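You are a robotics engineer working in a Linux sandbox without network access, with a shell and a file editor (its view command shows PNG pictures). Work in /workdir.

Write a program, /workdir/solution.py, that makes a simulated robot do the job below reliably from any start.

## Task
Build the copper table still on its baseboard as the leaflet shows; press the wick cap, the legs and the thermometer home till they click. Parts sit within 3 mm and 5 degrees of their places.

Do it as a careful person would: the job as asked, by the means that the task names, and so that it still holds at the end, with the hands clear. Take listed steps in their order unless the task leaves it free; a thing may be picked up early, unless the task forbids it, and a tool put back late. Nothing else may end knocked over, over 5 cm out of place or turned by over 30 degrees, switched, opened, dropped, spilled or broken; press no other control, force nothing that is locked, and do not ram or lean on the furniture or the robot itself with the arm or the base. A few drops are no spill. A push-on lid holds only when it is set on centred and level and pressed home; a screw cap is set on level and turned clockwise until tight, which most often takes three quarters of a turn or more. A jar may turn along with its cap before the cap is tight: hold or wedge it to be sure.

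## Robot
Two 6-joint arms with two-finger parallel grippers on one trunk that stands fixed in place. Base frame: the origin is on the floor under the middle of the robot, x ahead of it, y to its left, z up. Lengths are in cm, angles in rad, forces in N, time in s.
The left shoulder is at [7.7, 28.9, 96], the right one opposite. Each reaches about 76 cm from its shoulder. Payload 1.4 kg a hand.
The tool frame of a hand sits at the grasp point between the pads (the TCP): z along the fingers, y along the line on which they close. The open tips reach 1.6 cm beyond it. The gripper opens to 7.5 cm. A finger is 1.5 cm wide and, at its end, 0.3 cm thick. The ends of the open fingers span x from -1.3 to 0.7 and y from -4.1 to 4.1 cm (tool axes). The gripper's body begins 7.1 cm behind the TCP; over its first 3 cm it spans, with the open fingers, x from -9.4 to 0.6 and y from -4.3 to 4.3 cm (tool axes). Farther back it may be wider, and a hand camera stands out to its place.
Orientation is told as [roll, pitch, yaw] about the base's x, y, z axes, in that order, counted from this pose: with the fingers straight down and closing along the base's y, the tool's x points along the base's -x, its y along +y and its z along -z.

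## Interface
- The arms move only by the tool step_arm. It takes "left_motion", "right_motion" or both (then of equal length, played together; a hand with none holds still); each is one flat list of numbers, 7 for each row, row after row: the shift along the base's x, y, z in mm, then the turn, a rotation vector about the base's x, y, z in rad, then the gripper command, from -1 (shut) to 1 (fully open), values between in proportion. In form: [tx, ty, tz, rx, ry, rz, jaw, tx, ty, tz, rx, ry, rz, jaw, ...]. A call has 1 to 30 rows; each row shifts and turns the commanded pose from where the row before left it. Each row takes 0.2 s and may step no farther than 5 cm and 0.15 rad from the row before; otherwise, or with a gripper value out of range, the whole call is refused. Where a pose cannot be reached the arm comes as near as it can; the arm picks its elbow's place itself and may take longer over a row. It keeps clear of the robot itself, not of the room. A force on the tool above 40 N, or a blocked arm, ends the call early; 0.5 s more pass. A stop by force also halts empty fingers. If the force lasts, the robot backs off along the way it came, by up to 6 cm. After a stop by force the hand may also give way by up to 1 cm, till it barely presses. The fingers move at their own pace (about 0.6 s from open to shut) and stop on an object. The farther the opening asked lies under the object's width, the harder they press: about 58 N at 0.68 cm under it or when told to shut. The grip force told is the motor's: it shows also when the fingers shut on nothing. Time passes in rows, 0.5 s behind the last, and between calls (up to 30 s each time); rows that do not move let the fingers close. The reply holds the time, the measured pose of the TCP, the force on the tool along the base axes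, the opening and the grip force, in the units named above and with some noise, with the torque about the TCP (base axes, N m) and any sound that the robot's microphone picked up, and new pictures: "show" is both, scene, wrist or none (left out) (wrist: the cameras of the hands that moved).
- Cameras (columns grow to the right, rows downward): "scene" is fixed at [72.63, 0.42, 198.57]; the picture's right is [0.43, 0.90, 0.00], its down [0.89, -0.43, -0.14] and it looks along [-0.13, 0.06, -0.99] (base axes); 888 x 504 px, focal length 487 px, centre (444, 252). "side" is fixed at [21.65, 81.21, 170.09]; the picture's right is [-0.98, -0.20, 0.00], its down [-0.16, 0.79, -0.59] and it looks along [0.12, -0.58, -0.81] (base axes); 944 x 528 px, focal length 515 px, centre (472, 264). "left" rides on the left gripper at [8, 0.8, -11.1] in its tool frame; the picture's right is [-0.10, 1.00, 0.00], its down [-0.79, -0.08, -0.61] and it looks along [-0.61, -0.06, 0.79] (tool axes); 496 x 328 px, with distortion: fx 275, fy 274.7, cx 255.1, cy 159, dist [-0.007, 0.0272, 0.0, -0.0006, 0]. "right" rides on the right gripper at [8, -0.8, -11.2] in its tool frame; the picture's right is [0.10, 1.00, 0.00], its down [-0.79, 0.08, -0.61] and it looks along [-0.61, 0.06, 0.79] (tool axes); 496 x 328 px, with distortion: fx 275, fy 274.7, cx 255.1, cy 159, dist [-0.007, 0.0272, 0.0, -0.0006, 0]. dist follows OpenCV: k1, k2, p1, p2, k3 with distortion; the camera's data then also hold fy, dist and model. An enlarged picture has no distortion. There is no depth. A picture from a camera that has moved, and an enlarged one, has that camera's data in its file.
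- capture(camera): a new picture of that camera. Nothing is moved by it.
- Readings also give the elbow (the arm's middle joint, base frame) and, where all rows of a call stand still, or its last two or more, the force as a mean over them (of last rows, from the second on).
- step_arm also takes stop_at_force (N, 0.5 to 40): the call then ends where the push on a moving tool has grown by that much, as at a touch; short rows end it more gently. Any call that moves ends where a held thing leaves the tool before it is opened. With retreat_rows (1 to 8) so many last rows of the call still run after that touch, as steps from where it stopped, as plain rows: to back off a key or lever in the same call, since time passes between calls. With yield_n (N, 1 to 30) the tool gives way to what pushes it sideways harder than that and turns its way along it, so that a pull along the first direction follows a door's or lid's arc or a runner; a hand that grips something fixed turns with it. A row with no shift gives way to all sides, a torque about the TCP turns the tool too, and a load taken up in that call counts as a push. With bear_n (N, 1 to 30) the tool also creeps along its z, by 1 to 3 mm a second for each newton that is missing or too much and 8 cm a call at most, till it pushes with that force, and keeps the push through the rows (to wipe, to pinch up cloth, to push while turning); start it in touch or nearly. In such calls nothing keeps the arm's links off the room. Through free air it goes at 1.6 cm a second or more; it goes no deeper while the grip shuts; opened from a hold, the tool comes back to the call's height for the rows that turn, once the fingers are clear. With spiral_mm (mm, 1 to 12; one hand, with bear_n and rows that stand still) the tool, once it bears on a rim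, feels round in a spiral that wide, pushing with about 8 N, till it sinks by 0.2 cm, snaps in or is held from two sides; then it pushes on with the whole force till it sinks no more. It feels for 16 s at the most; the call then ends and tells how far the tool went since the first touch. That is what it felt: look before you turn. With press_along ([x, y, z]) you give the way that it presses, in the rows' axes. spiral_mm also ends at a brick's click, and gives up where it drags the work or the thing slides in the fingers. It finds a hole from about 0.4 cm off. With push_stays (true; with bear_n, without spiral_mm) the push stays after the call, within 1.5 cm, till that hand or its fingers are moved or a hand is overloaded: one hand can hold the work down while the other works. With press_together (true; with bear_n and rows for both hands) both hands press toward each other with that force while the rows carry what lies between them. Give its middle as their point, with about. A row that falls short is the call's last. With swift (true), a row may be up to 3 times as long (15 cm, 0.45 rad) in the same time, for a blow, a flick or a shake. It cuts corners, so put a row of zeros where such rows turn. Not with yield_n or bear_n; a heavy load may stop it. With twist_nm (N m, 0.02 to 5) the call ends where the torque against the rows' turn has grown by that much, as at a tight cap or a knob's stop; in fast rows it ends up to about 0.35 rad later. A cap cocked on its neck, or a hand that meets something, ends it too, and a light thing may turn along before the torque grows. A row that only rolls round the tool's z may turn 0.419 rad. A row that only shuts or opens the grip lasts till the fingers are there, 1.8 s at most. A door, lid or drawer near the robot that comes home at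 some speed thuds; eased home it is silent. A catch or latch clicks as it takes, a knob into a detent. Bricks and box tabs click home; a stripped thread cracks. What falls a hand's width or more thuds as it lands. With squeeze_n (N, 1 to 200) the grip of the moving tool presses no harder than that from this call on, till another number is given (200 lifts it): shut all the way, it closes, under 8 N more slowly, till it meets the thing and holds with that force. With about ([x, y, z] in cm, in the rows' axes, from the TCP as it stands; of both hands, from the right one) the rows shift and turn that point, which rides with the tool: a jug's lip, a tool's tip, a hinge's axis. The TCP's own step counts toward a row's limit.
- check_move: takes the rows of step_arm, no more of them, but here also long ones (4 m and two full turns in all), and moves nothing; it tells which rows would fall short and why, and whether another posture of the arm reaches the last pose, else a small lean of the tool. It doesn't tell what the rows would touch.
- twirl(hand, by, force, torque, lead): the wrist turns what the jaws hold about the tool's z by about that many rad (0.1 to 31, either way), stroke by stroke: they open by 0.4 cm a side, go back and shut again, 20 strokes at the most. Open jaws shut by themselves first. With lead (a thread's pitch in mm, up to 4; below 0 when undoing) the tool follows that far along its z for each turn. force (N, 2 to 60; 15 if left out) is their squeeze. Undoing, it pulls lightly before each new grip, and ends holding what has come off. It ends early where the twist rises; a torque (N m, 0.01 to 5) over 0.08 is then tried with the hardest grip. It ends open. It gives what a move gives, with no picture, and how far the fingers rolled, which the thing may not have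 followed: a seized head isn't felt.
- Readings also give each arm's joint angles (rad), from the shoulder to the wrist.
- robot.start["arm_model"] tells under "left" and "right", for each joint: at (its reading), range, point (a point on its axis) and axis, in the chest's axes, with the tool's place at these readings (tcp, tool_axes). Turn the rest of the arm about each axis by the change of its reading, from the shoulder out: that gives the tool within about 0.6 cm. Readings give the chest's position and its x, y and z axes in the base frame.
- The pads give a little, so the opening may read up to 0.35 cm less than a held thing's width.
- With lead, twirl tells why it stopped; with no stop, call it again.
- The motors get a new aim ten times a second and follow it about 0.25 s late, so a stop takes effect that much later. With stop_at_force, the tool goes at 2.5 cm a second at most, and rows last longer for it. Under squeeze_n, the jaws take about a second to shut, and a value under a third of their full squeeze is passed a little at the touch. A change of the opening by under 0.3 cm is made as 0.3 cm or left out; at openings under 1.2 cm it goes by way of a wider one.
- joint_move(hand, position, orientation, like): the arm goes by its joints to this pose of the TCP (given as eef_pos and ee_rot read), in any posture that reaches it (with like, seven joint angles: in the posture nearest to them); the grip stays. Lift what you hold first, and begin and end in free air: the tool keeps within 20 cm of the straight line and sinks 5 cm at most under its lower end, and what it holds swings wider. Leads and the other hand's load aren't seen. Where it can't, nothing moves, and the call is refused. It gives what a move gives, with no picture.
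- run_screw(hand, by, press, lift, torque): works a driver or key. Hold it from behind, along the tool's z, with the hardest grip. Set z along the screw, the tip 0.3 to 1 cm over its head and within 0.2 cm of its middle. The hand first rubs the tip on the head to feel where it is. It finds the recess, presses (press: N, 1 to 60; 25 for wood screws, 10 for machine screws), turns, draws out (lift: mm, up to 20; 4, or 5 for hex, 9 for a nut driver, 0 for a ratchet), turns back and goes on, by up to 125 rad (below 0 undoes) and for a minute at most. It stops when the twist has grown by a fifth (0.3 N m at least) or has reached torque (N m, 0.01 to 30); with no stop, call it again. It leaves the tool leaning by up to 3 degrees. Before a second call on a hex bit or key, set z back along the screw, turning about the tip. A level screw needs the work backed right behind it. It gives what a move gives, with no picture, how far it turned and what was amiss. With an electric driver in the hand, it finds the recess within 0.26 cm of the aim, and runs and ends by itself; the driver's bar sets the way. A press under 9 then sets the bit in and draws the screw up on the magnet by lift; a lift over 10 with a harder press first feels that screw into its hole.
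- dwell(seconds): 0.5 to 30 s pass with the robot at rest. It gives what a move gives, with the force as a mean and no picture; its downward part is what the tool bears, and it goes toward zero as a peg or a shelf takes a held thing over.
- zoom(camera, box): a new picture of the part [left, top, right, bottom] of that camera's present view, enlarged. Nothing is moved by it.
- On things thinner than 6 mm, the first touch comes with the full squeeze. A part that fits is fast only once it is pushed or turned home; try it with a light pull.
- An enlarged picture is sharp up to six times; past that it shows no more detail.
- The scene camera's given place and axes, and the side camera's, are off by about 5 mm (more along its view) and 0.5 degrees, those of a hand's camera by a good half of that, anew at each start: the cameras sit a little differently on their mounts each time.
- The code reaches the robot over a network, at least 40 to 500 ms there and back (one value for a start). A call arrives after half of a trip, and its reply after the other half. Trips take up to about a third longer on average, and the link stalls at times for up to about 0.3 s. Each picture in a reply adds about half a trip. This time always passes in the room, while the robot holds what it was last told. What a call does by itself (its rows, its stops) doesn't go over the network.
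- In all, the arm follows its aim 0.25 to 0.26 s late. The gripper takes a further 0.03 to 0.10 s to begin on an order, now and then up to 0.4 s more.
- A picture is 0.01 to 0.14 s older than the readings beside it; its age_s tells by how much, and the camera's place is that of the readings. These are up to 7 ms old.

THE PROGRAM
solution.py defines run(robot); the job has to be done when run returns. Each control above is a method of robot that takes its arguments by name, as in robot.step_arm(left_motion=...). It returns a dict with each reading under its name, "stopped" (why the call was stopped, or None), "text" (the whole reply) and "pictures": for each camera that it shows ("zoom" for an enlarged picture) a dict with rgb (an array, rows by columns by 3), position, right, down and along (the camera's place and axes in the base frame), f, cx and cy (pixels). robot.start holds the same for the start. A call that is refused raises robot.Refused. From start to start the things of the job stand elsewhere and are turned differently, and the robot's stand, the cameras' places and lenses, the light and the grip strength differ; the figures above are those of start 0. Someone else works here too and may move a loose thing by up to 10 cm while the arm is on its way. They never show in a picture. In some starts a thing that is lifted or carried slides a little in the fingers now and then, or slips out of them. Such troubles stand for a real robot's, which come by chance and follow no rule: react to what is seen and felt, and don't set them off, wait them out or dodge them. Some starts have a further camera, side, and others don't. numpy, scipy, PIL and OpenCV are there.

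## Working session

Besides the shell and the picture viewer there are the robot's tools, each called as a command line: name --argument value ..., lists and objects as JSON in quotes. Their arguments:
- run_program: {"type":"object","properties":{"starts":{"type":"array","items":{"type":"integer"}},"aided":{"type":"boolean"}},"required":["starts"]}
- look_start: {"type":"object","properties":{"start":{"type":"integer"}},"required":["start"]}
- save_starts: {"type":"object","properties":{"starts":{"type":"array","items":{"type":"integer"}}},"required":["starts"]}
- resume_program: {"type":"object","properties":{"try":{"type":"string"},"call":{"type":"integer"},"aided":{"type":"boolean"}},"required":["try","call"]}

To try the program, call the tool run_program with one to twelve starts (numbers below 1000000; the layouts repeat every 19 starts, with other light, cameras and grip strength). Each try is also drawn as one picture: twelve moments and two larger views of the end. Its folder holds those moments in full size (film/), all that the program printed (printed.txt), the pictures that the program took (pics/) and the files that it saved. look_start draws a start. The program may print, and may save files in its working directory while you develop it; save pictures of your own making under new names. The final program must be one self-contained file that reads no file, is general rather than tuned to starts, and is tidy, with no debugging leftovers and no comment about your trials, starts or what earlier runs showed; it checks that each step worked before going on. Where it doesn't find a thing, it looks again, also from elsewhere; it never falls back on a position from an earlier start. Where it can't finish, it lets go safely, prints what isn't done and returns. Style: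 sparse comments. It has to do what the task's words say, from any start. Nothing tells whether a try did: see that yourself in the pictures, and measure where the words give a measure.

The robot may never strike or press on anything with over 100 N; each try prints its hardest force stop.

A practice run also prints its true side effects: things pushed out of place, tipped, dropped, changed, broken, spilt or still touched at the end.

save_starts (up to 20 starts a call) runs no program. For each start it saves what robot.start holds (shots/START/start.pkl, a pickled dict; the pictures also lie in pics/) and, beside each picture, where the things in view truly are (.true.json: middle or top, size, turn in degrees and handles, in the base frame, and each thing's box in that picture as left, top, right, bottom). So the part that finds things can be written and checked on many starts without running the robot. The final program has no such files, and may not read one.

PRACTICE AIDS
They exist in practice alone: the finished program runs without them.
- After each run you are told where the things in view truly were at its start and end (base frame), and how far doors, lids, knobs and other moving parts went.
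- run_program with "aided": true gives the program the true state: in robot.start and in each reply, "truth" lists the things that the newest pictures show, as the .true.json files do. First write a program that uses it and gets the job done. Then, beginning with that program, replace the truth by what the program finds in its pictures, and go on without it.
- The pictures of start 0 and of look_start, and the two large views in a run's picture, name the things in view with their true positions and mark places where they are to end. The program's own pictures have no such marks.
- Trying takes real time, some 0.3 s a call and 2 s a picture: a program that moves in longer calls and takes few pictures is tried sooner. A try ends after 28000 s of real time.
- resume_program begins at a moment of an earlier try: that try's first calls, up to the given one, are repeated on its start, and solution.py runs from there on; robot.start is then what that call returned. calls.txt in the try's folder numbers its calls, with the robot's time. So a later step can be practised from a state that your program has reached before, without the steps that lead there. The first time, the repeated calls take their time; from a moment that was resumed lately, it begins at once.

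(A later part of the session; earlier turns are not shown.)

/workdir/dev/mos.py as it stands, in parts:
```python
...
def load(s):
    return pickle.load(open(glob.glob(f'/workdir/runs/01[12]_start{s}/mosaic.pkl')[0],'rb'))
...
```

```bash
cd /workdir; cat src/i_cell.py src/k_job.py
```

```text
# ---------------------------------------------------------------- the two arms at the table

PARK = np.array([1.45, -0.25, 1.95, 1.3, 0, 0])


class Cell:
    def __init__(self, robot):
        self.link = Link(robot)
        self.arms = [Arm(self.link, name) for name in HANDS]
        self.fixed = [Camera(self.link, name) for name in ("scene", "side") if name in robot.start["pictures"]]
        self.bodies = []

    def other(self, arm):
        return self.arms[arm is self.arms[0]]

    def named(self, kind):
        return next((body for body in self.bodies if body.kind == kind), None)

    def besides(self, *bodies):
        return [body for body in self.bodies if body not in bodies]

    def hiding(self, camera, *but):
        """The solids that may stand between a camera and the given bodies."""
        return solids(self.besides(*but)) + [s for arm in self.arms for s in screens(arm, arm is camera)]

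    def travel(self, arm, q):
        room = Room(solids(self.besides(arm.load)), self.other(arm))
        if arm.load:
            way = room.route(arm, q, arm.width, (arm.load.shape, arm.load.local))
        else:
            way = room.route(arm, q, arm.jaw)
        arm.follow(way)

    def park(self, *arms):
        for arm in arms or self.arms:
            q = PARK * [np.sign(ROOT[arm.name][1]), 1, 1, 1, 1, 1]
            if np.abs(q - arm.q).max() > 0.15:
                self.travel(arm, q)
            arm.drift = arm.stand

    def calibrate(self):
        """Looks at the baseboard from several sides and works out the offsets of the arms and of their stand."""
        board, sights, x = self.named("baseboard"), [], np.zeros(30)
        first, middle = [body.T for body in self.bodies], pose(board.T[:3, 3])
        doubt = np.r_[np.tile(np.r_[np.array([1, 1, 1, 3, 3, 3]) * DEG, np.full(3, 0.3), np.full(3, 0.3 * DEG)], 2),
                      1.5, 1.5, 0.7, 0.5 * DEG, DEG, 2 * DEG]

        def misses(x):
            level = np.array([0, 0, 1, 1, 1, 0])
            stand, table = (nudged(middle, x[24:] * mask) @ inv(middle) for mask in (level, 1 - level))
            for arm, own in zip(self.arms, x[:24].reshape(2, 12)):
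                arm.bias, arm.mount, arm.stand, arm.drift = own[:6], nudged(arm.given_mount, own[6:]), stand, stand
            for body, T in zip(self.bodies, first):
                body.put(table @ T)
            out = [W @ gap(T @ inv(stand @ forward(arm.name, arm.true(raw)) @ arm.mount) @ board.T @ inv(L), seen)
                   for arm, raw, T, L, seen, W in sights]
            return np.r_[np.ravel([r / (1 + r @ r / 30) ** 0.25 for r in out]), x / doubt]

        for arm in self.arms:
            postures, eyes = vantages(arm, Room(solids(self.bodies), self.other(arm)), board.centre, (25, 33, 42), TABLE + 16)
            apart, good = 0.02 * eyes[:, 2] - norm(postures[:, 4:], axis=1), 0
            for i in range(9):
                q = postures[np.argmax(apart)]
                apart = np.minimum(apart if i else np.inf, norm((postures - q) * [1.5, 1.5, 1.5, 1, 1, 0.6], axis=1))
                self.travel(arm, q)
                view = arm.zoom((70, 0), (426, 235))
                F, wide = pose(view.eye), 3.5 if good == 0 else 2 if good < 3 else 0.8
                along, L = unit(board.centre - view.eye), inv(F) @ board.T
                guesses = [nudged(F, np.r_[along * a, along * b * DEG] * wide) for a in (-0.5, 0, 0.5) for b in (-1.4, -0.7, 0, 0.7, 1.4)]
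                fit = seek([view], [(board.shape, L)], F, belief(0.6 * wide, wide), self.hiding(arm, board), guesses)
                if fit.score > 0.35 and fit.count > 150:
                    spread = np.linalg.inv(fit.info + belief(9, 30)) + np.linalg.inv(belief(0.06, 0.08))
                    sights.append((arm, arm.motors() + arm.loose, view.T, L, fit.T, np.linalg.cholesky(np.linalg.inv(spread)).T))
                    for _ in range(3):
                        r = misses(x)
                        J = np.array([misses(x + d) - r for d in np.diag(doubt) / 100]).T * 100
                        x = x - doubt * np.linalg.lstsq(J, r, rcond=None)[0]
                    misses(x)
                    good += 1
                if good == 6:
                    break
            if good < 3:
                raise Mishap("the %s hand's camera does not find the baseboard" % arm.name)
            self.park(arm)
        return np.mean(misses(x) ** 2)

# ---------------------------------------------------------------- the job

class Job(Cell):
    def still(self, *but):
        board = self.named("baseboard")
        return [b for b in self.besides(*but) if b is board or isinstance(b.parent, Body)]

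    def options(self, part, T, room, wanted=(True, True)):
        G, widths, _ = holds(part.kind)
        return np.array([effort(arm, room, T @ G, opening(widths)[:, None], w) for arm, w in zip(self.arms, wanted)])

    def room(self, part, T):
        return Room(solids(self.besides(part)) + [(part.shape, T)])

    def choose(self, part, start, goal, rise):
        """The cost, arm, hold and width that take a part from one pose to another."""
        (G, widths, costs), turns = holds(part.kind), KIT[part.kind].turns
        here, there = self.room(part, start), self.room(part, goal)
        pick = self.options(part, start, here, np.isfinite(best_turn(self.options(part, goal, None), turns)))
        put = self.options(part, goal, there, np.isfinite(best_turn(pick, turns)))
        for _ in range(60):
            total = pick + best_turn(put, turns) + costs[:, None]
            a, h, t = np.unravel_index(np.argmin(total), total.shape)
            if np.isinf(total[a, h, t]):
                break
            same = np.arange(t, t + 36, 36 // turns) % 36
            u, arm, width = same[np.argmin(put[a, h, same])], self.arms[a], opening(widths[h])
            if way_out(arm, here, start @ G[h, t], width, 3) is None:
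                pick[a, h, t] = np.inf
            elif way_out(arm, there, goal @ G[h, u], width, rise) is None:
                put[a, h, u] = np.inf
            else:
                return Plan(total[a, h, t], arm, G[h, t], widths[h])
        return Plan(np.inf, None, None, None)

    def free_places(self, part):
        """Poses in which a part can be set down: lying as it does now, between the other things."""
        others = np.concatenate([apply(b.T, b.shape.points) for b in self.besides(part)])[:, :2]
        flat = shifted(part.T, -part.centre * [1, 1, 0])
        radius = norm(apply(flat, part.shape.points)[:, :2], axis=1).max()
        spots = np.reshape(np.mgrid[20:75:3.0, -55:56:3.0], (2, -1)).T
        spots = spots[(spots @ self.table[:, :2].T + self.table[:, 2]).max(1) < -radius]
        clear = cKDTree(others).query(spots)[0] - radius
        spots, clear = spots[clear > 1.5], clear[clear > 1.5]
        yaws = [0] if KIT[part.kind].turns == 36 and flat[2, 2] > 0.95 else np.arange(12) * 30 * DEG
        places = np.array([pose([*p, 0]) @ spin(yaw) @ flat for p in spots for yaw in yaws]).reshape(-1, 4, 4)
        return places, np.repeat(0.25 * np.maximum(5 - clear, 0), len(yaws))

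    def detour(self, part, goal, rise):
        """The best way to the goal with a new grip on the table between: its cost, the first plan and that place."""
        (G, _, costs), turns = holds(part.kind), KIT[part.kind].turns
        places, rough = self.free_places(part)
        ends = self.options(part, part.T, self.room(part, part.T)), self.options(part, goal, self.room(part, goal))
        upright = (np.abs((part.T @ G)[..., 2, 1]) < 0.1) & ((part.T @ G)[..., 2, 2] < -0.5)
        for end in ends:
            known = np.where(upright, best_turn(end, turns) + costs[:, None], np.inf)
            least = np.full(len(places), np.inf)
            for arm, cost in zip(self.arms, known):
                ok = np.isfinite(cost)
                for hold, c in list(zip(G[ok], cost[ok]))[::ok.sum() // 150 + 1]:
                    least = np.minimum(least, c + effort(arm, None, places @ hold, 0))
            rough = rough + least
        best = (np.inf, None, None)
        for _ in range(12):
            if not np.isfinite(rough).any() or rough.min() + 0.5 > best[0]:
                break
            T = places[np.argmin(rough)]
            rough = rough + 1.5 * (norm(places[:, :3, 3] - T[:3, 3], axis=1) < 7) * (places[:, :3, 2] @ T[:3, 2] > 0.8)
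            first = self.choose(part, part.T, T, 3)
            if first.arm:
                best = min(best, (first.cost + self.choose(part, T, goal, rise).cost, first, T), key=lambda way: way[0])
        return best

    def spot(self, arm, part, shift, turn):
        """Measures a part that stands or lies with a hand's camera."""
        view = arm.look(part.centre, part.shape.radius + 2 * shift + 0.5)
        F = pose(part.centre)
        fit = seek([view], [(part.shape, inv(F) @ part.T)], F, doubt_at_rest(part.T, shift, turn), self.hiding(arm, part))
        if fit.score < 0.25:
            raise Mishap("the %s is not where it was" % part.kind)
        part.put(fit.T @ inv(F) @ part.T)

    def take(self, part, plan):
        arm, G, width = plan[1:]
        back = way_out(arm, Room(solids(self.bodies)), part.T @ G, opening(width), 3)
        arm.jaw = opening(width)
        self.travel(arm, arm.solve(shifted(part.T @ G, back))[0])
        self.spot(arm, part, 0.5, 3)
        arm.reach(shifted(part.T @ G, back), 0.3, 1)
        arm.reach(part.T @ G, 0.15, 2)
        self.spot(arm, part, 0.15, 1)
        arm.reach(part.T @ G, 0.1, 3)
        arm.grip(0, squeeze_n=KIT[part.kind].squeeze)
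        if abs(arm.width + 0.15 - width) > 0.45:
            raise Mishap("the fingers have not closed on the %s" % part.kind)
        held = inv(arm.T) @ part.T
        part.parent, part.local, arm.load = arm, shifted(held, -EY * apply(held @ G, PAD)[1]), part
        arm.reach(shifted(arm.T, 3 * EZ), 0.5, 2)
        self.gauge(arm, [arm.look(part.centre, part.shape.radius + 1)], 0.15, 2)

    def gauge(self, arm, views, shift, turn):
        """Measures how a part sits in the fingers."""
        part, F = arm.load, arm.T @ pose(PAD)
        prior = belief([shift, min(shift, 0.1), shift], [turn / 2, turn, turn / 2], F[:3, :3])
        fit = seek(views, [(part.shape, inv(F) @ part.T)], F, prior, solids(self.besides(part)) + screens(arm, len(views) == 1))
        if fit.score > 0.25:
            part.put(fit.T @ inv(F) @ part.T, arm)
        return fit.score > 0.25

    def register(self, camera, focus, radius, *but):
        """A picture of the room round a point, with the camera's place corrected by what it sees of the still."""
        view, F, still = camera.look(focus, radius), pose(focus), self.still(*but)
        group = sorted([(b.shape, inv(F) @ b.T) for b in still], key=lambda g: norm(apply(g[1], g[0].centre)))
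        fit = seek([view], group, F, belief(0.2, 0.3), self.hiding(camera, *still))
        if fit.score < 0.25:
            raise Mishap("the still is not where it was")
        camera.drift, view.T = F @ inv(fit.T) @ camera.drift, F @ inv(fit.T) @ view.T
        return view

    def measure(self, arm, watcher, goal, wide=False):
        """The shift and turn that would take the part in the hand to the goal."""
        part = arm.load
        focus, radius = part.centre - EZ, part.shape.radius + (4 if wide else 2)
        views = [self.register(camera, focus, radius) for camera in (arm, watcher)]
        if not self.gauge(arm, views, *((0.3, 3) if wide else (0.15, 1.5))):
            raise Mishap("the %s is not seen in the fingers" % part.kind)
        return gap(part.T, goal)

    def aim(self, arm, goal, rise):
        """The goal, turned to suit the arm that holds the part, and the way out for its fingers."""
        part = arm.load
        goals = goal @ TURNS[::36 // KIT[part.kind].turns]
        room, width = self.room(part, goal), opening(arm.width)
        cost = effort(arm, room, goals @ inv(part.local), width)
        for i in np.argsort(cost)[:np.isfinite(cost).sum()]:
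            back = way_out(arm, room, goals[i] @ inv(part.local), width, rise)
            if back is not None:
                return goals[i], back
        raise Mishap("the %s cannot be set in as it is held" % part.kind)

    def post(self, arm, goal, rise):
        """Brings the other hand's camera to where it sees the part and its seat from the side."""
        part, watcher = arm.load, self.other(arm)
        T, placed = goal @ inv(part.local), shifted(goal, KIT[part.kind].gates[0] * EZ)
        q, focus = arm.solve(T)[0], placed[:3, 3] + 0.5 * EZ
        postures, eyes = vantages(watcher, Room(solids(self.bodies), arm, q), focus, (24, 31, 39, 48))
        ok = Room([], arm, arm.solve(shifted(T, rise * EZ - 4 * T[:3, 2]))[0]).gaps(watcher, postures, watcher.jaw).min(-1) > 1.5
        postures, eyes = postures[ok], eyes[ok]
        sight, own = unit(focus - eyes), unit(focus - (T @ arm.mount)[:3, 3])
        score = norm(np.cross(sight, own), axis=1) * np.minimum(norm(sight[:, :2], axis=1) + 0.2, 1) - 0.004 * norm(focus - eyes, axis=1)
        hiding = solids(self.besides(part)) + screens(arm, False, arm.solve(placed @ inv(part.local))[0])
        best = np.argsort(-score)[:30]
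        for i in best:
            P = part.shape.edges(placed, eyes[i], 0.4)[0]
            seen = ~np.any([shape.hides(To, P, eyes[i]) for shape, To in hiding], 0)
            score[i] *= np.average(seen, weights=1 / (3 + norm(P - focus, axis=1)))
        room = Room(solids(self.bodies), arm)
        for i in best[np.argsort(-score[best])][:4]:
            try:
                way = room.route(watcher, postures[i], watcher.jaw)
            except Mishap:
                continue
            watcher.follow(way)
            return watcher
        return self.fixed[-1]

    def enter(self, arm, watcher, goal):
        """Lines the part up over each opening and lowers it; tells whether it went into the last."""
        part, gates = arm.load, KIT[arm.load.kind].gates
        for gate in gates:
            over = shifted(goal, (gate + 0.3) * EZ)
            if not arm.lower(over @ inv(part.local), 0.7):
                return False
            for i in range(5):
                d = self.measure(arm, watcher, over)
                if i == 4 or norm(d[:2]) < 0.05 and norm(d[3:5]) < DEG and d[2] < 0.25:
                    break
                arm.reach(over @ inv(part.local), 0.04, 3)
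        arm.lower(goal @ inv(part.local), 0.35)
        return -self.measure(arm, watcher, goal)[2] < gates[-1] - 0.18

    def press(self, arm, goal):
        """Bears on the part, and harder until it clicks if it is one that does; tells whether it is home."""
        part, clicks = arm.load, self.link.clicks
        kit, T = KIT[part.kind], shifted(goal, EZ * (part.T[2, 3] - goal[2, 3]) / 2) @ inv(part.local)
        for force in range(4, 33, 4) if kit.click else (3,):
            arm.bear(T, force)
            if self.link.clicks > clicks:
                break
        arm.bear(T, 0)
        return self.link.clicks > clicks or not kit.click

    def release(self, arm, back, parent=None):
        part, width = arm.load, opening(arm.width)
        arm.line(arm.T)
        part.put(part.T, parent)
        arm.load = None
        arm.grip(width)
        arm.reach(shifted(arm.T, back), 0.5, 1)

    def set_down(self, arm, place):
        part = arm.load
        place, back = self.aim(arm, place, 3)
        self.travel(arm, arm.solve(shifted(place, 2.5 * EZ) @ inv(part.local))[0])
        self.gauge(arm, [arm.look(part.centre, part.shape.radius + 1)], 0.3, 3)
        arm.reach(shifted(place, 0.8 * EZ) @ inv(part.local), 0.15, 2)
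        arm.lower(shifted(place, -0.5 * EZ) @ inv(part.local), 0.35)
        self.release(arm, back)
        part.put(shifted(place, (part.T - place)[:3, 3] * [1, 1, 0]))
        self.spot(arm, part, 0.4, 4)

    def fetch(self, part, goal):
        """Takes a part in a hold that suits its seat, by way of another place on the table if need be."""
        rise = KIT[part.kind].gates[0] + 1.5
        for _ in range(3):
            plan = self.choose(part, part.T, goal, rise)
            cost, first, place = self.detour(part, goal, rise) if plan.cost > 3 else (np.inf, None, None)
            if cost + 0.5 > plan.cost or not first:
                break
            self.take(part, first)
            self.set_down(first.arm, place)
            self.park()
        if not plan.arm:
            raise Mishap("neither hand can bring the %s to its place" % part.kind)
        self.take(part, plan)

    def seat(self, arm, goal):
        part, kit = arm.load, KIT[arm.load.kind]
        rise = kit.gates[0] + 1.5
        goal, back = self.aim(arm, goal, rise)
        self.travel(arm, arm.solve(shifted(goal, rise * EZ) @ inv(part.local))[0])
        watcher = self.post(arm, goal, rise)
        self.measure(arm, watcher, goal, True)
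        for _ in range(5):
            arm.reach(shifted(goal, (rise - 0.5) * EZ) @ inv(part.local), 0.1, 2)
            if self.enter(arm, watcher, goal):
                break
        else:
            raise Mishap("the %s does not go in" % part.kind)
        home = self.press(arm, goal)
        self.measure(arm, watcher, goal)
        self.release(arm, back, self.named(kit.on))
        views = [self.register(camera, part.centre, part.shape.radius + 2, part) for camera in (arm, watcher)]
        F = pose(part.centre)
        fit = seek(views, [(part.shape, inv(F) @ part.T)], F, belief(0.3, 3), solids(self.besides(part)) + screens(arm, True))
        part.put(fit.T @ inv(F) @ part.T, part.parent)
        self.park(self.other(arm), arm)
        return home, gap(goal, part.T)
```

```bash
cd /workdir; cat dev/lib.py dev/hooks.py dev/x3.py dev/fake.py dev/sv.py dev/mos.py dev/x4.py; ls runs shots | head -80
```

```text
import glob,sys,pickle,json,time
for _f in sorted(glob.glob('/workdir/src/*.py')): exec(compile(open(_f).read(),_f,'exec'))
sys.path.insert(0,'/workdir/dev')
from mont import tile,save
np.set_printoptions(precision=2,suppress=True,linewidth=170)
def draw(view,items,col=(0,255,255),img=None,k=1,others=(),spacing=5):
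    img=cv2.resize(view.rgb,None,fx=k,fy=k,interpolation=cv2.INTER_CUBIC) if img is None else img
    for i,(sh,T) in enumerate(items):
        P,uv,n=view.outline(sh,T,[o for j,o in enumerate(items) if j!=i]+list(others),spacing=spacing)
        for p in uv: cv2.circle(img,tuple((((p+.5)*k-.5)*16).round().astype(int)),10,col,-1,cv2.LINE_AA,4)
    return img
# development wrapper: logging, overlays, checkpoints
import os,types,traceback
LOG=open('log.txt','w'); T0=time.time(); CALLS=[0]; NOW=[0]; REC=[]
def log(*a):
    print('[%d %.0fs]'%(CALLS[0],NOW[0]),*[np.round(x,2) if isinstance(x,(float,np.ndarray,np.floating)) else x for x in a],file=LOG,flush=True)
def g6(d): return np.r_[np.round(d[:3]*10,1),np.round(d[3:]/DEG,1)]
class Spy:
    def __init__(s,robot): s.r=robot; s.start=robot.start; s.Refused=robot.Refused; s.truth={}
    def __getattr__(s,n):
        def f(**k):
            r=getattr(s.r,n)(**k); CALLS[0]+=1; NOW[0]=r.get('t',NOW[0])
            extra=[l for l in r['text'].split('\n') if not l.startswith(('t:','left_','right_','chest','truth','left joints allow','right joints allow','stops so far'))]
            if n=='step_arm':
                if r['stopped'] or extra: log('   step |',r['stopped'],' / '.join(extra)[:200])
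            elif any('heard' in l for l in extra): log('   heard in',n,extra)
            return r
        return f
_seek=seek; SHOTS=[0]; DRAW=[True]
def seek(views,group,T,prior,others=(),guesses=None):
    f=_seek(views,group,T,prior,others,guesses); who=sys._getframe(1).f_code.co_name
    SHOTS[0]+=1; name=[k for k,s in SHAPES.items() if s is group[0][0]][0]
    log('    seek#%d'%SHOTS[0],who,name,'score %.2f n %d strain %.1f'%(f.score,f.count,f.strain),g6(gap(T,f.T)))
    if DRAW[0]:
        os.makedirs('fits',exist_ok=True)
        ims=[draw(v,[(s,f.T@L) for s,L in group],others=others,spacing=7) for v in views]
        cv2.imwrite('fits/%03d.jpg'%SHOTS[0],tile(ims,len(ims))[...,::-1],[1,85])
    return f
def after(cls,name,say):
    old=getattr(cls,name)
    def new(self,*a,**k):
        try: r=old(self,*a,**k)
        except Mishap as e: log('  !!',name,e); raise
        say(self,r,*a,**k); return r
    setattr(cls,name,new)
def _bear(s,r,T,F):
    R=s.link.readings; h=s.name; log('   bear',F,'dev',g6(gap(T@pose(PAD),s.T@pose(PAD))),'F',R[h+'_contact_force'],R[h+'_torque'],'lean %.0f'%np.degrees(np.arccos(-T[2,2])))
    REC.append(dict(tag='bear',F=F,hand=h,raw=s.motors(),lead=s.lead.copy(),force=R[h+'_contact_force'],torque=R[h+'_torque'],kind=s.load and s.load.kind))
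after(Arm,'bear',_bear)
after(Arm,'lower',lambda s,r,T,step: log('   lower',r,g6(gap(T@pose(PAD),s.T@pose(PAD)))))
_send=Arm.send
def send(s,aims,**k):
    a=dict(tag='send',who=sys._getframe(2).f_code.co_name+'/'+sys._getframe(3).f_code.co_name,hand=s.name,raw0=s.motors(),lead0=s.lead.copy(),aims=np.array(aims)); REC.append(a); _send(s,aims,**k); a['raw1']=s.motors()
Arm.send=send
after(Job,'measure',lambda s,r,*a: log('   measure',g6(-r)))
after(Job,'enter',lambda s,r,*a: log('  enter',r))
after(Job,'press',lambda s,r,*a: log('  press',r))
after(Job,'post',lambda s,r,*a: log('  post',r.name))
after(Job,'calibrate',lambda s,r: log('CAL',r,g6(gap(np.eye(4),s.arms[0].stand))[3:],[list(np.round(a.bias/DEG,1)) for a in s.arms][0][:0],*[np.r_[a.bias/DEG] for a in s.arms]))
after(Job,'choose',lambda s,r,p,*a: log('  choose',p.kind,'%.2f'%r.cost,*(r.arm and (r.arm.name,'lean %.0f'%np.degrees(np.arccos(-r.hold[2,2])),'z %.1f'%apply(r.hold,PAD)[2]) or ())))
after(Job,'detour',lambda s,r,p,*a: log('  detour',r[0],r[1] and r[2][:3,3]))
after(Job,'take',lambda s,r,p,plan: log('  took',p.kind,'w',plan.arm.width,'local',g6(gap(pose(PAD),p.local@plan.hold@pose(PAD)))))
after(Job,'seat',lambda s,r,*a: log('SEATED',r[0],g6(r[1])))
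NAMES={'still baseboard':'baseboard','spirit burner':'burner','wick cap':'cap','stand leg':'leg','stand ring':'ring','copper boiler':'boiler','herb sieve':'sieve','receiving glass':'glass','copper cooler':'cooler','copper coil':'coil','onion head':'head','dial thermometer':'thermometer','ring rest':'rest','drilled parts block':'block','leaflet':'leaflet'}
def from_truth(t):
    k=NAMES[t['name']]; T=pose([*t['centre'][:2],t['foot_top_z'][0]],rot(EZ*t['yaw']*DEG))
    return k,T@pose({'head':[-4.85,0,0],'cooler':[-1.9,0,0],'leaflet':[0,-9.65,0]}.get(k,[0,0,0]))
exec(open('/workdir/dev/lib.py').read()); exec(open('/workdir/dev/hooks.py').read())
def aided_survey(J,robot):
    for arm in J.arms: arm.follow([PARK*[np.sign(ROOT[arm.name][1]),1,1,1,1,1]])
    for t in robot.capture(camera='scene')['truth']:
        if t['name'] not in NAMES: continue
        k,T=from_truth(t)
        if k in('coil','thermometer'):
            v=J.fixed[0].look(np.array(t['centre']),9); sh=SHAPES[k]; F=pose(t['centre']); res=[]
            for roll in (range(0,360,90) if k=='coil' else [0]):
                L=pose(R=rot(EY*np.pi/2))@spin(roll*DEG)@pose(-sh.centre)
                T=seek([v],[(sh,L)],F,belief([.7,.7,.1],[2,2,200]),guesses=[F@spin(a*DEG) for a in range(0,360,10)]).T@L
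                C=pose(apply(T,sh.centre)); f=seek([v],[(sh,inv(C)@T)],C,doubt_at_rest(T,.3,5)); res.append((f.score,f.T@inv(C)@T))
            T=max(res,key=lambda r:r[0])[1]; T=shifted(T,(np.array(t['centre'])-apply(T,sh.centre))*(.7,.7,1))
        if k in('rest','block','leaflet'): continue
        J.bodies.append(Body(k,T))
        if k=='ring': J.bodies.append(Body('rest',T@pose([0,0,-1.8],rot(EZ*-20*DEG))))
    legs=[b for b in J.bodies if b.kind=='leg']
    J.bodies.append(Body('block',legs[1].T@pose([5.75,0,-.6])))
    J.table=ConvexHull(np.concatenate([apply(b.T,b.shape.points)[:,:2] for b in J.bodies])).equations
def run(robot):
    robot=Spy(robot); J=Job(robot); aided_survey(J,robot)
    try:
        J.calibrate(); legs=[b for b in J.bodies if b.kind=='leg']
        for k in KIT:
            for part,off in (zip(legs,THIRDS) if k=='leg' else [(J.named(k),(0,0))]):
                log('STEP',k); kit=KIT[k]; on=J.named(kit.on); B=J.named('baseboard').T
                goal=pose(apply(on.T,kit.at),B[:3,:3])@pose(np.r_[off,0])
                J.fetch(part,goal); J.seat(part.parent,goal)
    except Exception: log(traceback.format_exc())
    pickle.dump(REC,open('rec.pkl','wb'))
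# dry check of planner pieces without the simulator
exec(open('/workdir/dev/mos.py').read()); import os; os.chdir('/tmp'); exec(open('/workdir/dev/hooks.py').read())
class R:
    def __init__(s,n): s.start=pickle.load(open(f'/workdir/shots/{n}/start.pkl','rb'))
def world(n):
    J=Job(R(3)); M=load(n)
    for t in M['scenetruth']:
        if t['name'] not in NAMES: continue
        k,T=from_truth(t)
        if k in('coil','thermometer'): T=pose(t['centre'],rot(EZ*2)@rot(EY*np.pi/2))@pose(-SHAPES[k].centre)
        J.bodies.append(Body(k,T))
    J.table=ConvexHull(np.concatenate([apply(b.T,b.shape.points)[:,:2] for b in J.bodies])).equations
    return J
if __name__=='__main__':
  for n in map(int,sys.argv[1:]):
    J=world(n); legs=[b for b in J.bodies if b.kind=='leg']
    for k in KIT:
        for part,off in (zip(legs,THIRDS) if k=='leg' else [(J.named(k),(0,0))]):
            kit=KIT[k]; on=J.named(kit.on); B=J.named('baseboard').T; goal=pose(apply(on.T,kit.at),B[:3,:3])@pose(np.r_[off,0]); t=time.time()
            r=J.choose(part,part.T,goal,kit.gates[0]+1.5); d=J.detour(part,goal,kit.gates[0]+1.5) if r.cost>3 else None
            print(n,k,'%.2f'%r.cost,r.arm and (r.arm.name,int(np.degrees(np.arccos(-r.hold[2,2])))),d and (round(d[0],2),d[1] and d[2][:3,3]),'%.1fs'%(time.time()-t))
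            part.put(goal,on)
exec(open('/workdir/dev/mos.py').read())
NAMES=eval([l for l in open('/workdir/dev/hooks.py') if l.startswith('NAMES=')][0][6:])
def stitched(pics):
    full=dec(pics[0]); k=3
    rgb=cv2.resize(full['rgb'],None,fx=k,fy=k,interpolation=cv2.INTER_CUBIC)
    for p in pics[1:]:
        p=dec(p); x,y=round(full['cx']*k-p['cx']),round(full['cy']*k-p['cy']); h,w=p['rgb'].shape[:2]
        rgb[y:y+h,x:x+w]=np.clip(p['rgb']*(rgb[y:y+h,x:x+w].mean((0,1))/p['rgb'].mean((0,1))),0,255)
    return View({**full,'rgb':rgb,'f':full['f']*k,'cx':full['cx']*k,'cy':full['cy']*k})
if __name__=='__main__':
  cam=sys.argv[1]; out={}
  for n in map(int,sys.argv[2:]):
    M=load(n); t0=time.time(); v=stitched(M[cam]); S=Survey(v); found=[]; line=[]; truth={}
    for t in M['scenetruth']+M['sidetruth']:
        if t['name'] in NAMES: truth[NAMES[t['name']]]=t
    for k in CORES:
        if k in('leg','rest'): continue
        t=time.time(); extras=[(SHAPES['leg'],pose([x,0,.6])) for x in PEGS] if k=='block' else []
        f=S.find(k,as_laid_out(k),[(s,T) for _,s,T in found],extras)
        if f is None: line.append('%s:NONE'%k); continue
        found+=[(k,SHAPES[k],f.T)]+[('leg',s,f.T@L) for s,L in extras]
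        e=norm((apply(f.T,SHAPES[k].centre)-truth[k]['centre'])[:2]) if k in truth else -1
        line.append('%s%s %.2f%s'%('**' if e>2.2 else '',k[:4],f.score,' (%.0fs)'%(time.time()-t) if time.time()-t>4 else ''))
    print(n,'%.0fs'%(time.time()-t0),*line,flush=True)
    im=draw(v,[(s,T) for _,s,T in found],spacing=6); uv=v.project(np.array([T[:3,3] for _,_,T in found])); lo=np.maximum(uv.min(0)-120,0).astype(int); hi=(uv.max(0)+120).astype(int)
    cv2.imwrite('/workdir/pics/sv_%s%d.jpg'%(cam,n),im[lo[1]:hi[1],lo[0]:hi[0],::-1]); pickle.dump([(k,T) for k,_,T in found],open('/workdir/dev/sv_%s%d.pkl'%(cam,n),'wb'))
exec(open('/workdir/dev/lib.py').read())
def dec(p): return {**p,'rgb':cv2.imdecode(p['rgb'],1)}
def load(s):
    return pickle.load(open(glob.glob(f'/workdir/runs/01[12]_start{s}/mosaic.pkl')[0],'rb'))
def stitched(pics):
    full=dec(pics[0]); k=3
    rgb=cv2.resize(full['rgb'],None,fx=k,fy=k,interpolation=cv2.INTER_CUBIC)
    for p in pics[1:]:
        p=dec(p); x,y=round(full['cx']*k-p['cx']),round(full['cy']*k-p['cy']); h,w=p['rgb'].shape[:2]
        rgb[y:y+h,x:x+w]=p['rgb']
    return View({**full,'rgb':rgb,'f':full['f']*k,'cx':full['cx']*k,'cy':full['cy']*k})
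def truepose(t): return pose([*t['centre'][:2],t['foot_top_z'][0]],rot(EZ*t['yaw']*DEG))
def tru(M,name,cam='scene'): return [t for t in M[cam+'truth'] if t['name']==name][0]
def fixed(M,cam):
    v=stitched(M[cam]); tb=truepose(tru(M,'still baseboard',cam))
    f=Fit([v],[(SHAPES['baseboard'],np.eye(4))],tb,belief(1,.5),gates=(25,15,8,4,3)); v.T=tb@inv(f.T)@v.T; return v
def crop(v,c,r,size=330,items=(),others=()):
    uv=v.project(np.array(c,float)); k=size/2/(r*v.f/norm(np.array(c)-v.eye))
    M=np.array([[k,0,size/2-uv[0]*k],[0,k,size/2-uv[1]*k]])
    w=View(dict(rgb=cv2.warpAffine(v.rgb,M,(size,size),flags=cv2.INTER_CUBIC),f=v.f*k,cx=(v.c[0]-uv[0])*k+size/2+.5,cy=(v.c[1]-uv[1])*k+size/2+.5),v.T)
    return draw(w,items,others=others,spacing=7)
exec(open('/workdir/dev/lib.py').read()); exec(open('/workdir/dev/hooks.py').read())
def run(robot):
    J=Job(robot); out=[]; rng=np.random.default_rng(0); L,Rr=J.arms; room=Room([])
    def probe(arm,q,other):
        d=gap(read_pose(J.link.readings,arm.name),forward(arm.name,q))
        r=robot.check_move(**{arm.name+'_motion':list(d*[10,10,10,1,1,1])+[0.]})
        out.append(dict(hand=arm.name,q=q,other=other,text=r['text']))
    def sample(arm,lo,hi,n):
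        T=pose(rng.uniform(lo,hi,(n,3)),tool(rng.uniform(-2.5,2.5,n),rng.uniform(-.4,1.7,n))); q,s=arm.solve(T); return q[s>.05]
    q=sample(L,[10,-30,66],[50,60,100],40000); P=balls(L,q,4.); g=(room.tree.query(P)[0]-RADII).min(1)
    for x in q[(g>-1)&(g<7)][:450]: probe(L,x,None)
    for T in (pose([45,-2,96],tool(.6,30*DEG)),pose([44,6,100],tool(.9,70*DEG))):
        Rr.follow([Rr.solve(T)[0]]) if 0 else None
    L.follow([PARK])
    for T in (pose([45,-2,96],tool(.6,30*DEG)),pose([44,6,100],tool(.9,70*DEG))):
        Rr.follow([Rr.solve(T)[0]]); q=sample(L,[25,-20,80],[65,40,120],6000); B=balls(Rr,Rr.motors(),7.5); P=balls(L,q,4.)
        g=np.array([(norm(p[::3,None]-B[None,::3],axis=2)-RADII[::3,None]-RADII[::3]).min() for p in P[:1500]])
        for x in q[:1500][(g>0)&(g<9)][:130]: probe(L,x,Rr.motors())
    pickle.dump(out,open('x4.pkl','wb'))
runs:
002_start0
003_start16
004_start16
005_start10
005_start12
005_start3
006_start10
006_start16
006_start2
007_start16
007_start3
008_start0
009_start16
009_start3
010_start16
011_start19
011_start20
011_start21
011_start22
011_start23
011_start24
011_start25
011_start26
011_start27
011_start28
012_start29
012_start30
012_start31
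012_start32
012_start33
012_start34
012_start35
012_start36
012_start37
013_start3
014_start11
014_start15
014_start3
014_start7
015_start10
015_start15
015_start16
015_start2
016_start2
016_start3
017_start2
018_start2

shots:
0
1
10
11
12
13
14
15
16
17
18
2
3
4
5
6
7
8
9
```

View /workdir/start0/pics/000_scene.png

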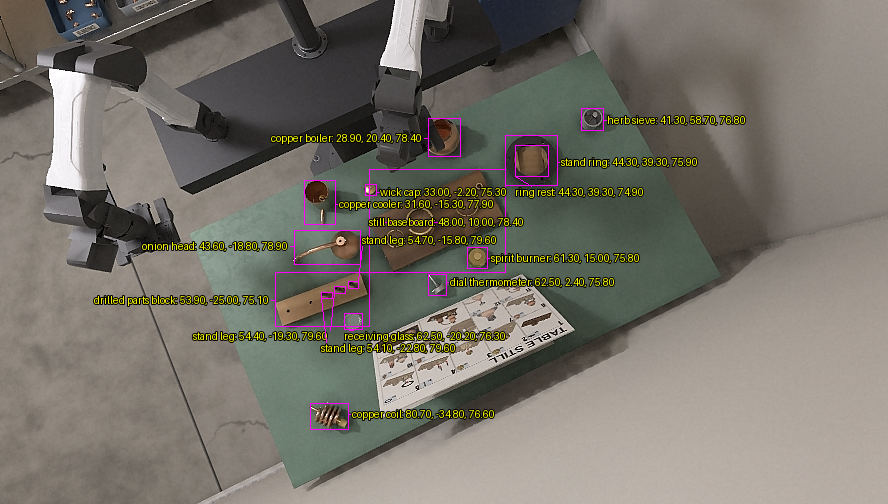

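```bash
cd /workdir; mkdir -p /tmp/svsrc; nohup python3 dev/sv.py scene 20 21 22 24 25 27 28 29 30 31 32 33 34 35 37 > /tmp/sv_scene.log 2>&1 &
sleep 2; cd /workdir; sed -n 1,200p runs/015_start2/log.txt | grep -v seek | cut -c1-150 | tail -60
```

```text
[63 134s]    bear 0 dev [-0.   0.4 -0.4 -0.  -0.1  0.1] F [-1.9, 0.9, -0.6] [-0.04, 0.01, 0.02] lean 16
[63 134s]   press True
[65 134s]    measure [-0.5  0.7  1.1  0.2  0.4  0.1]
[72 156s] SEATED True [-0.1  0.7  0.4 -0.1  0.2  0.1]
[72 156s] STEP cap
[72 156s]   choose cap 1.53 left lean 0 z 1.4
[83 173s]   took cap w 2.55 local [-0.7  0.7  0.5 -0.3 -0.2  0.1]
[85 185s]   post right
[87 185s]    measure [ 0.4  1.2 25.   0.4 -0.2 -0.2]
[91 191s]    lower True [ 0.9 -0.2 -0.4 -0.2 -0.2  0.2]
[93 191s]    measure [ 0.9 -0.1 -0.5 -0.2 -0.4  0.2]
[98 196s]    measure [-0.1 -0.5 -1.  -0.2  0.1 -0. ]
[103 202s]    measure [-1.3  0.5 -4.7 -0.   0.4  0.1]
[108 208s]    measure [-0.2  0.7 -2.1  0.3  0.1 -0.1]
[113 213s]    measure [ 2.  -0.4  4.9 -0.1 -0.6  0.3]
[118 221s]    lower True [-0.1 -0.   1.  -0.1  0.1  0. ]
[120 221s]    measure [ 0.  -0.1  1.3 -0.2  0.   0.1]
[120 221s]   enter True
[121 225s]    bear 4 dev [ 0.   0.8 -0.3  0.1  0.   0.1] F [-1.3, 2.1, 5.3] [0.03, 0.01, 0.03] lean 0
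[122 226s]    step | None heard: snap
[122 226s]    bear 8 dev [-0.3  1.1 -2.1  0.2  0.2  0.1] F [2.0, -1.5, 9.7] [0.03, 0.06, 0.01] lean 0
[123 228s]    bear 0 dev [-0.1 -0.2 -0.6 -0.2  0.2  0.1] F [-0.1, -0.3, 1.2] [0.04, 0.04, -0.01] lean 0
[123 228s]   press True
[125 228s]    measure [-0.4 -0.2  0.2 -0.3  0.3 -0. ]
[132 247s] SEATED True [-0.3 -0.1  0.1 -0.2  0.4 -0. ]
[132 247s] STEP leg
[132 247s]   choose leg 0.32 right lean 32 z 6.5
[144 264s]   took leg w 0.86 local [-0.7  0.7 -0.7 -0.1  0.2 -0.1]
[146 275s]   post left
[148 275s]    measure [-0.4  3.  35.2  1.  -0.8  0.4]
[150 280s]    lower True [-1.2 -0.  -2.3 -0.2  0.1  0.1]
[152 280s]    measure [-1.4 -0.9 -2.9 -0.2  0.3  0.1]
[157 286s]    measure [-1.4 -2.2 -3.3 -0.1  0.5 -0.1]
[162 291s]    measure [ 0.7  0.3  0.2  0.1 -0.4 -0.1]
[167 296s]    measure [ 1.6  1.4  4.2  0.2 -0.4  0. ]
[172 302s]    measure [-0.4 -0.9 -4.6 -0.3  0.1  0. ]
[174 306s]    lower False [ 0.5  0.5 10.8 -0.  -0.1  0.1]
[176 306s]    measure [ 0.7  0.5 11.6  0.  -0.   0.1]
[176 306s]   enter True
[177 310s]    bear 4 dev [-0.5 -0.3 -5.  -0.1  0.2  0.1] F [2.7, 2.2, 2.0] [0.02, -0.02, 0.0] lean 32
[178 312s]    bear 8 dev [-1.2 -0.7 -6.5 -0.2  0.4  0.1] F [3.8, 1.4, 6.5] [0.06, 0.0, 0.0] lean 32
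[179 313s]    bear 12 dev [-2.2 -1.3 -8.  -0.4  0.7  0. ] F [0.3, 0.0, 9.6] [0.07, -0.04, 0.02] lean 32
[180 314s]    step | None heard: snap
[180 314s]    bear 16 dev [ -2.9  -1.7 -10.6  -0.4   0.8   0. ] F [3.5, 2.0, 15.8] [-0.1, 0.45, 0.06] lean 32
[181 317s]    bear 0 dev [-0.2  0.  -5.5  0.1 -0.   0.1] F [-2.1, -1.4, -3.6] [0.09, -0.01, 0.03] lean 32
[181 317s]   press True
[183 317s]    measure [ 0.2  0.1 -0.2  0.1  0.1  0.1]
[190 339s] SEATED True [ 0.1  0.1 -0.1  0.1  0.1 -0. ]
[190 339s] STEP leg
[190 339s]   choose leg 0.28 right lean 32 z 6.5
[200 353s]   took leg w 0.88 local [ 0.8  0.2  0.3  0.4  1.2 -0.1]
[202 364s]   post left
[204 364s]    measure [-2.1  2.  34.5  1.8 -1.3 -0. ]
[207 370s]    lower True [-0.1 -1.   0.9  0.   0.2  0.2]
[209 370s]    measure [ 0.2 -2.2  0.7 -0.2  0.5  0.2]
[214 375s]    measure [-3.1 -2.3 -2.1 -0.8  0.8  0.1]
[219 381s]    measure [-0.2  1.4  1.5  0.5 -0.3  0. ]
[224 387s]    measure [-0.8 -2.1 -1.3 -0.3  0.3  0.1]
[229 392s]    measure [-1.5 -1.  -3.8 -0.3  0.4  0. ]
[233 399s]    lower True [-0.6 -0.3  1.9  0.3 -0.1 -0.1]
```

View /workdir/pics/sv_scene23.jpg

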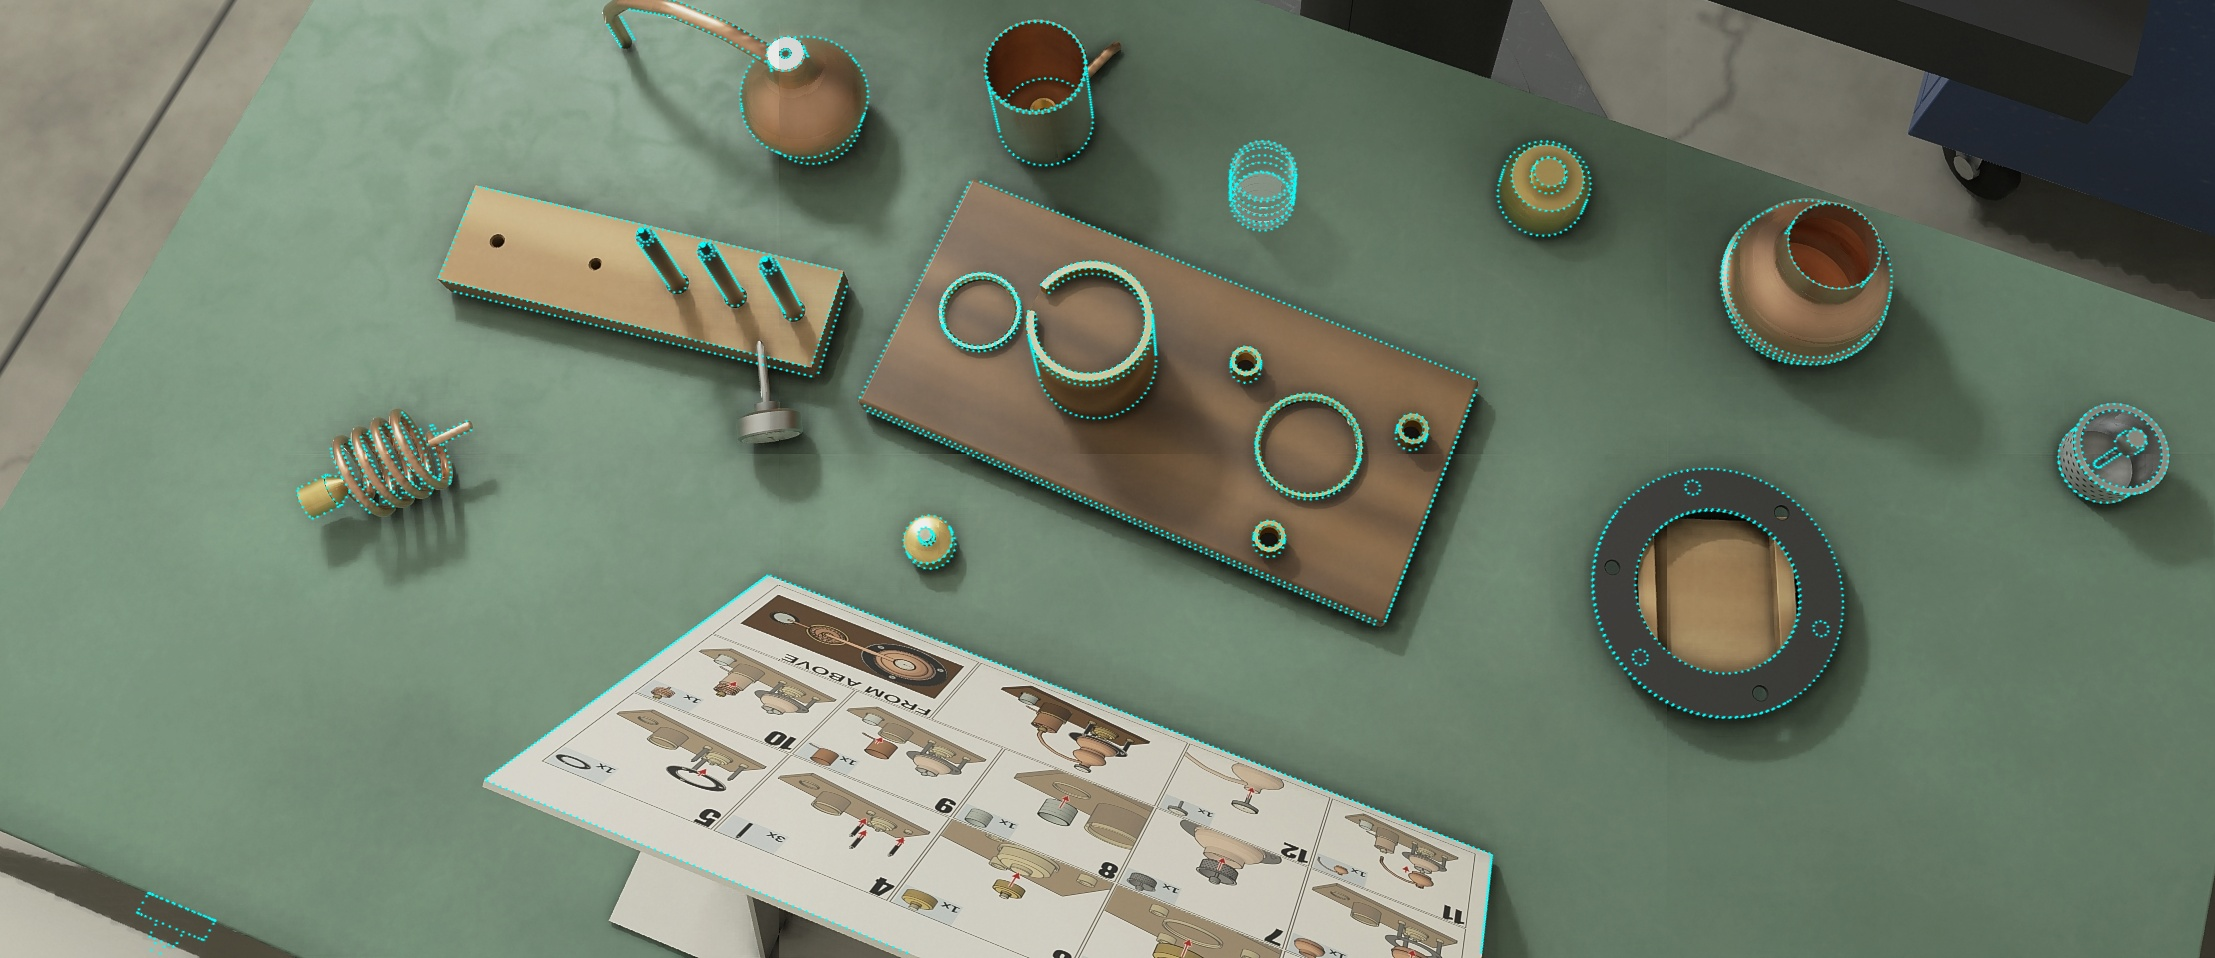

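```bash
cd /workdir; grep -h "step |" runs/01[3-8]*/log.txt | cut -d']' -f2- | cut -c1-260 | sort | uniq -c | sort -rn | head -20; cat /tmp/sv_scene.log; python3 - <<'E'
import pickle,collections
o=pickle.load(open('/workdir/runs/018_start2/x4.pkl','rb'))
import re
c=collections.Counter(re.sub(r'[-\d.]+','N',x['text'])[:300] for x in o)
for k,v in c.most_common(6): print(v,repr(k))
E
```

```text
     12     step | None heard: snap
      3     step | None left hand out of reach, approached as far as the arm can: row 1 (row 1: the arm would meet the robot's body; short by 0.6 cm and 0.017 rad)
      2     step | None left hand out of reach, approached as far as the arm can: row 1 (row 1: the arm would meet the robot's body; short by 0.7 cm and 0.017 rad)
      1     step | stopped in row 1 (right hand): the force on the tool passed its limit at 45 N (the readings are from after the stop); the commanded pose is now the measured one stopped in row 1 (right hand): the force on the tool passed its limit at 45 N (the readi
      1     step | None right hand out of reach, approached as far as the arm can: row 29 (row 29: the arm would meet the other arm; short by 0.6 cm and 0.017 rad)
      1     step | None left hand out of reach, approached as far as the arm can: row 5 (row 5: the arm would meet the robot's body; short by 0.4 cm and 0.017 rad)
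      1     step | None left hand out of reach, approached as far as the arm can: row 11 (row 11: the arm would meet the robot's body; short by 1.7 cm and 0.087 rad)
403 'every row is in reach'
82 'left hand would fall short: row N (row N: the arm would meet the other arm; short by N cm and N rad; no clear posture reaches the last pose from here; it does with the tool turned by [N, N, N] rad about the base axes)'
68 "left hand would fall short: row N (row N: the arm would meet the robot's body; short by N cm and N rad; another posture of the arm reaches the last pose)"
48 "left hand would fall short: row N (row N: the arm would meet the robot's body; short by N cm and N rad; no clear posture reaches the last pose from here; it does with the tool turned by [N, N, N] rad about the base axes)"
30 "left hand would fall short: row N (row N: the arm would meet the robot's body; short by N cm and N rad; no clear posture reaches the last pose from here)"
25 'left hand would fall short: row N (row N: the arm would meet the other arm; short by N cm and N rad; no clear posture reaches the last pose from here)'
```

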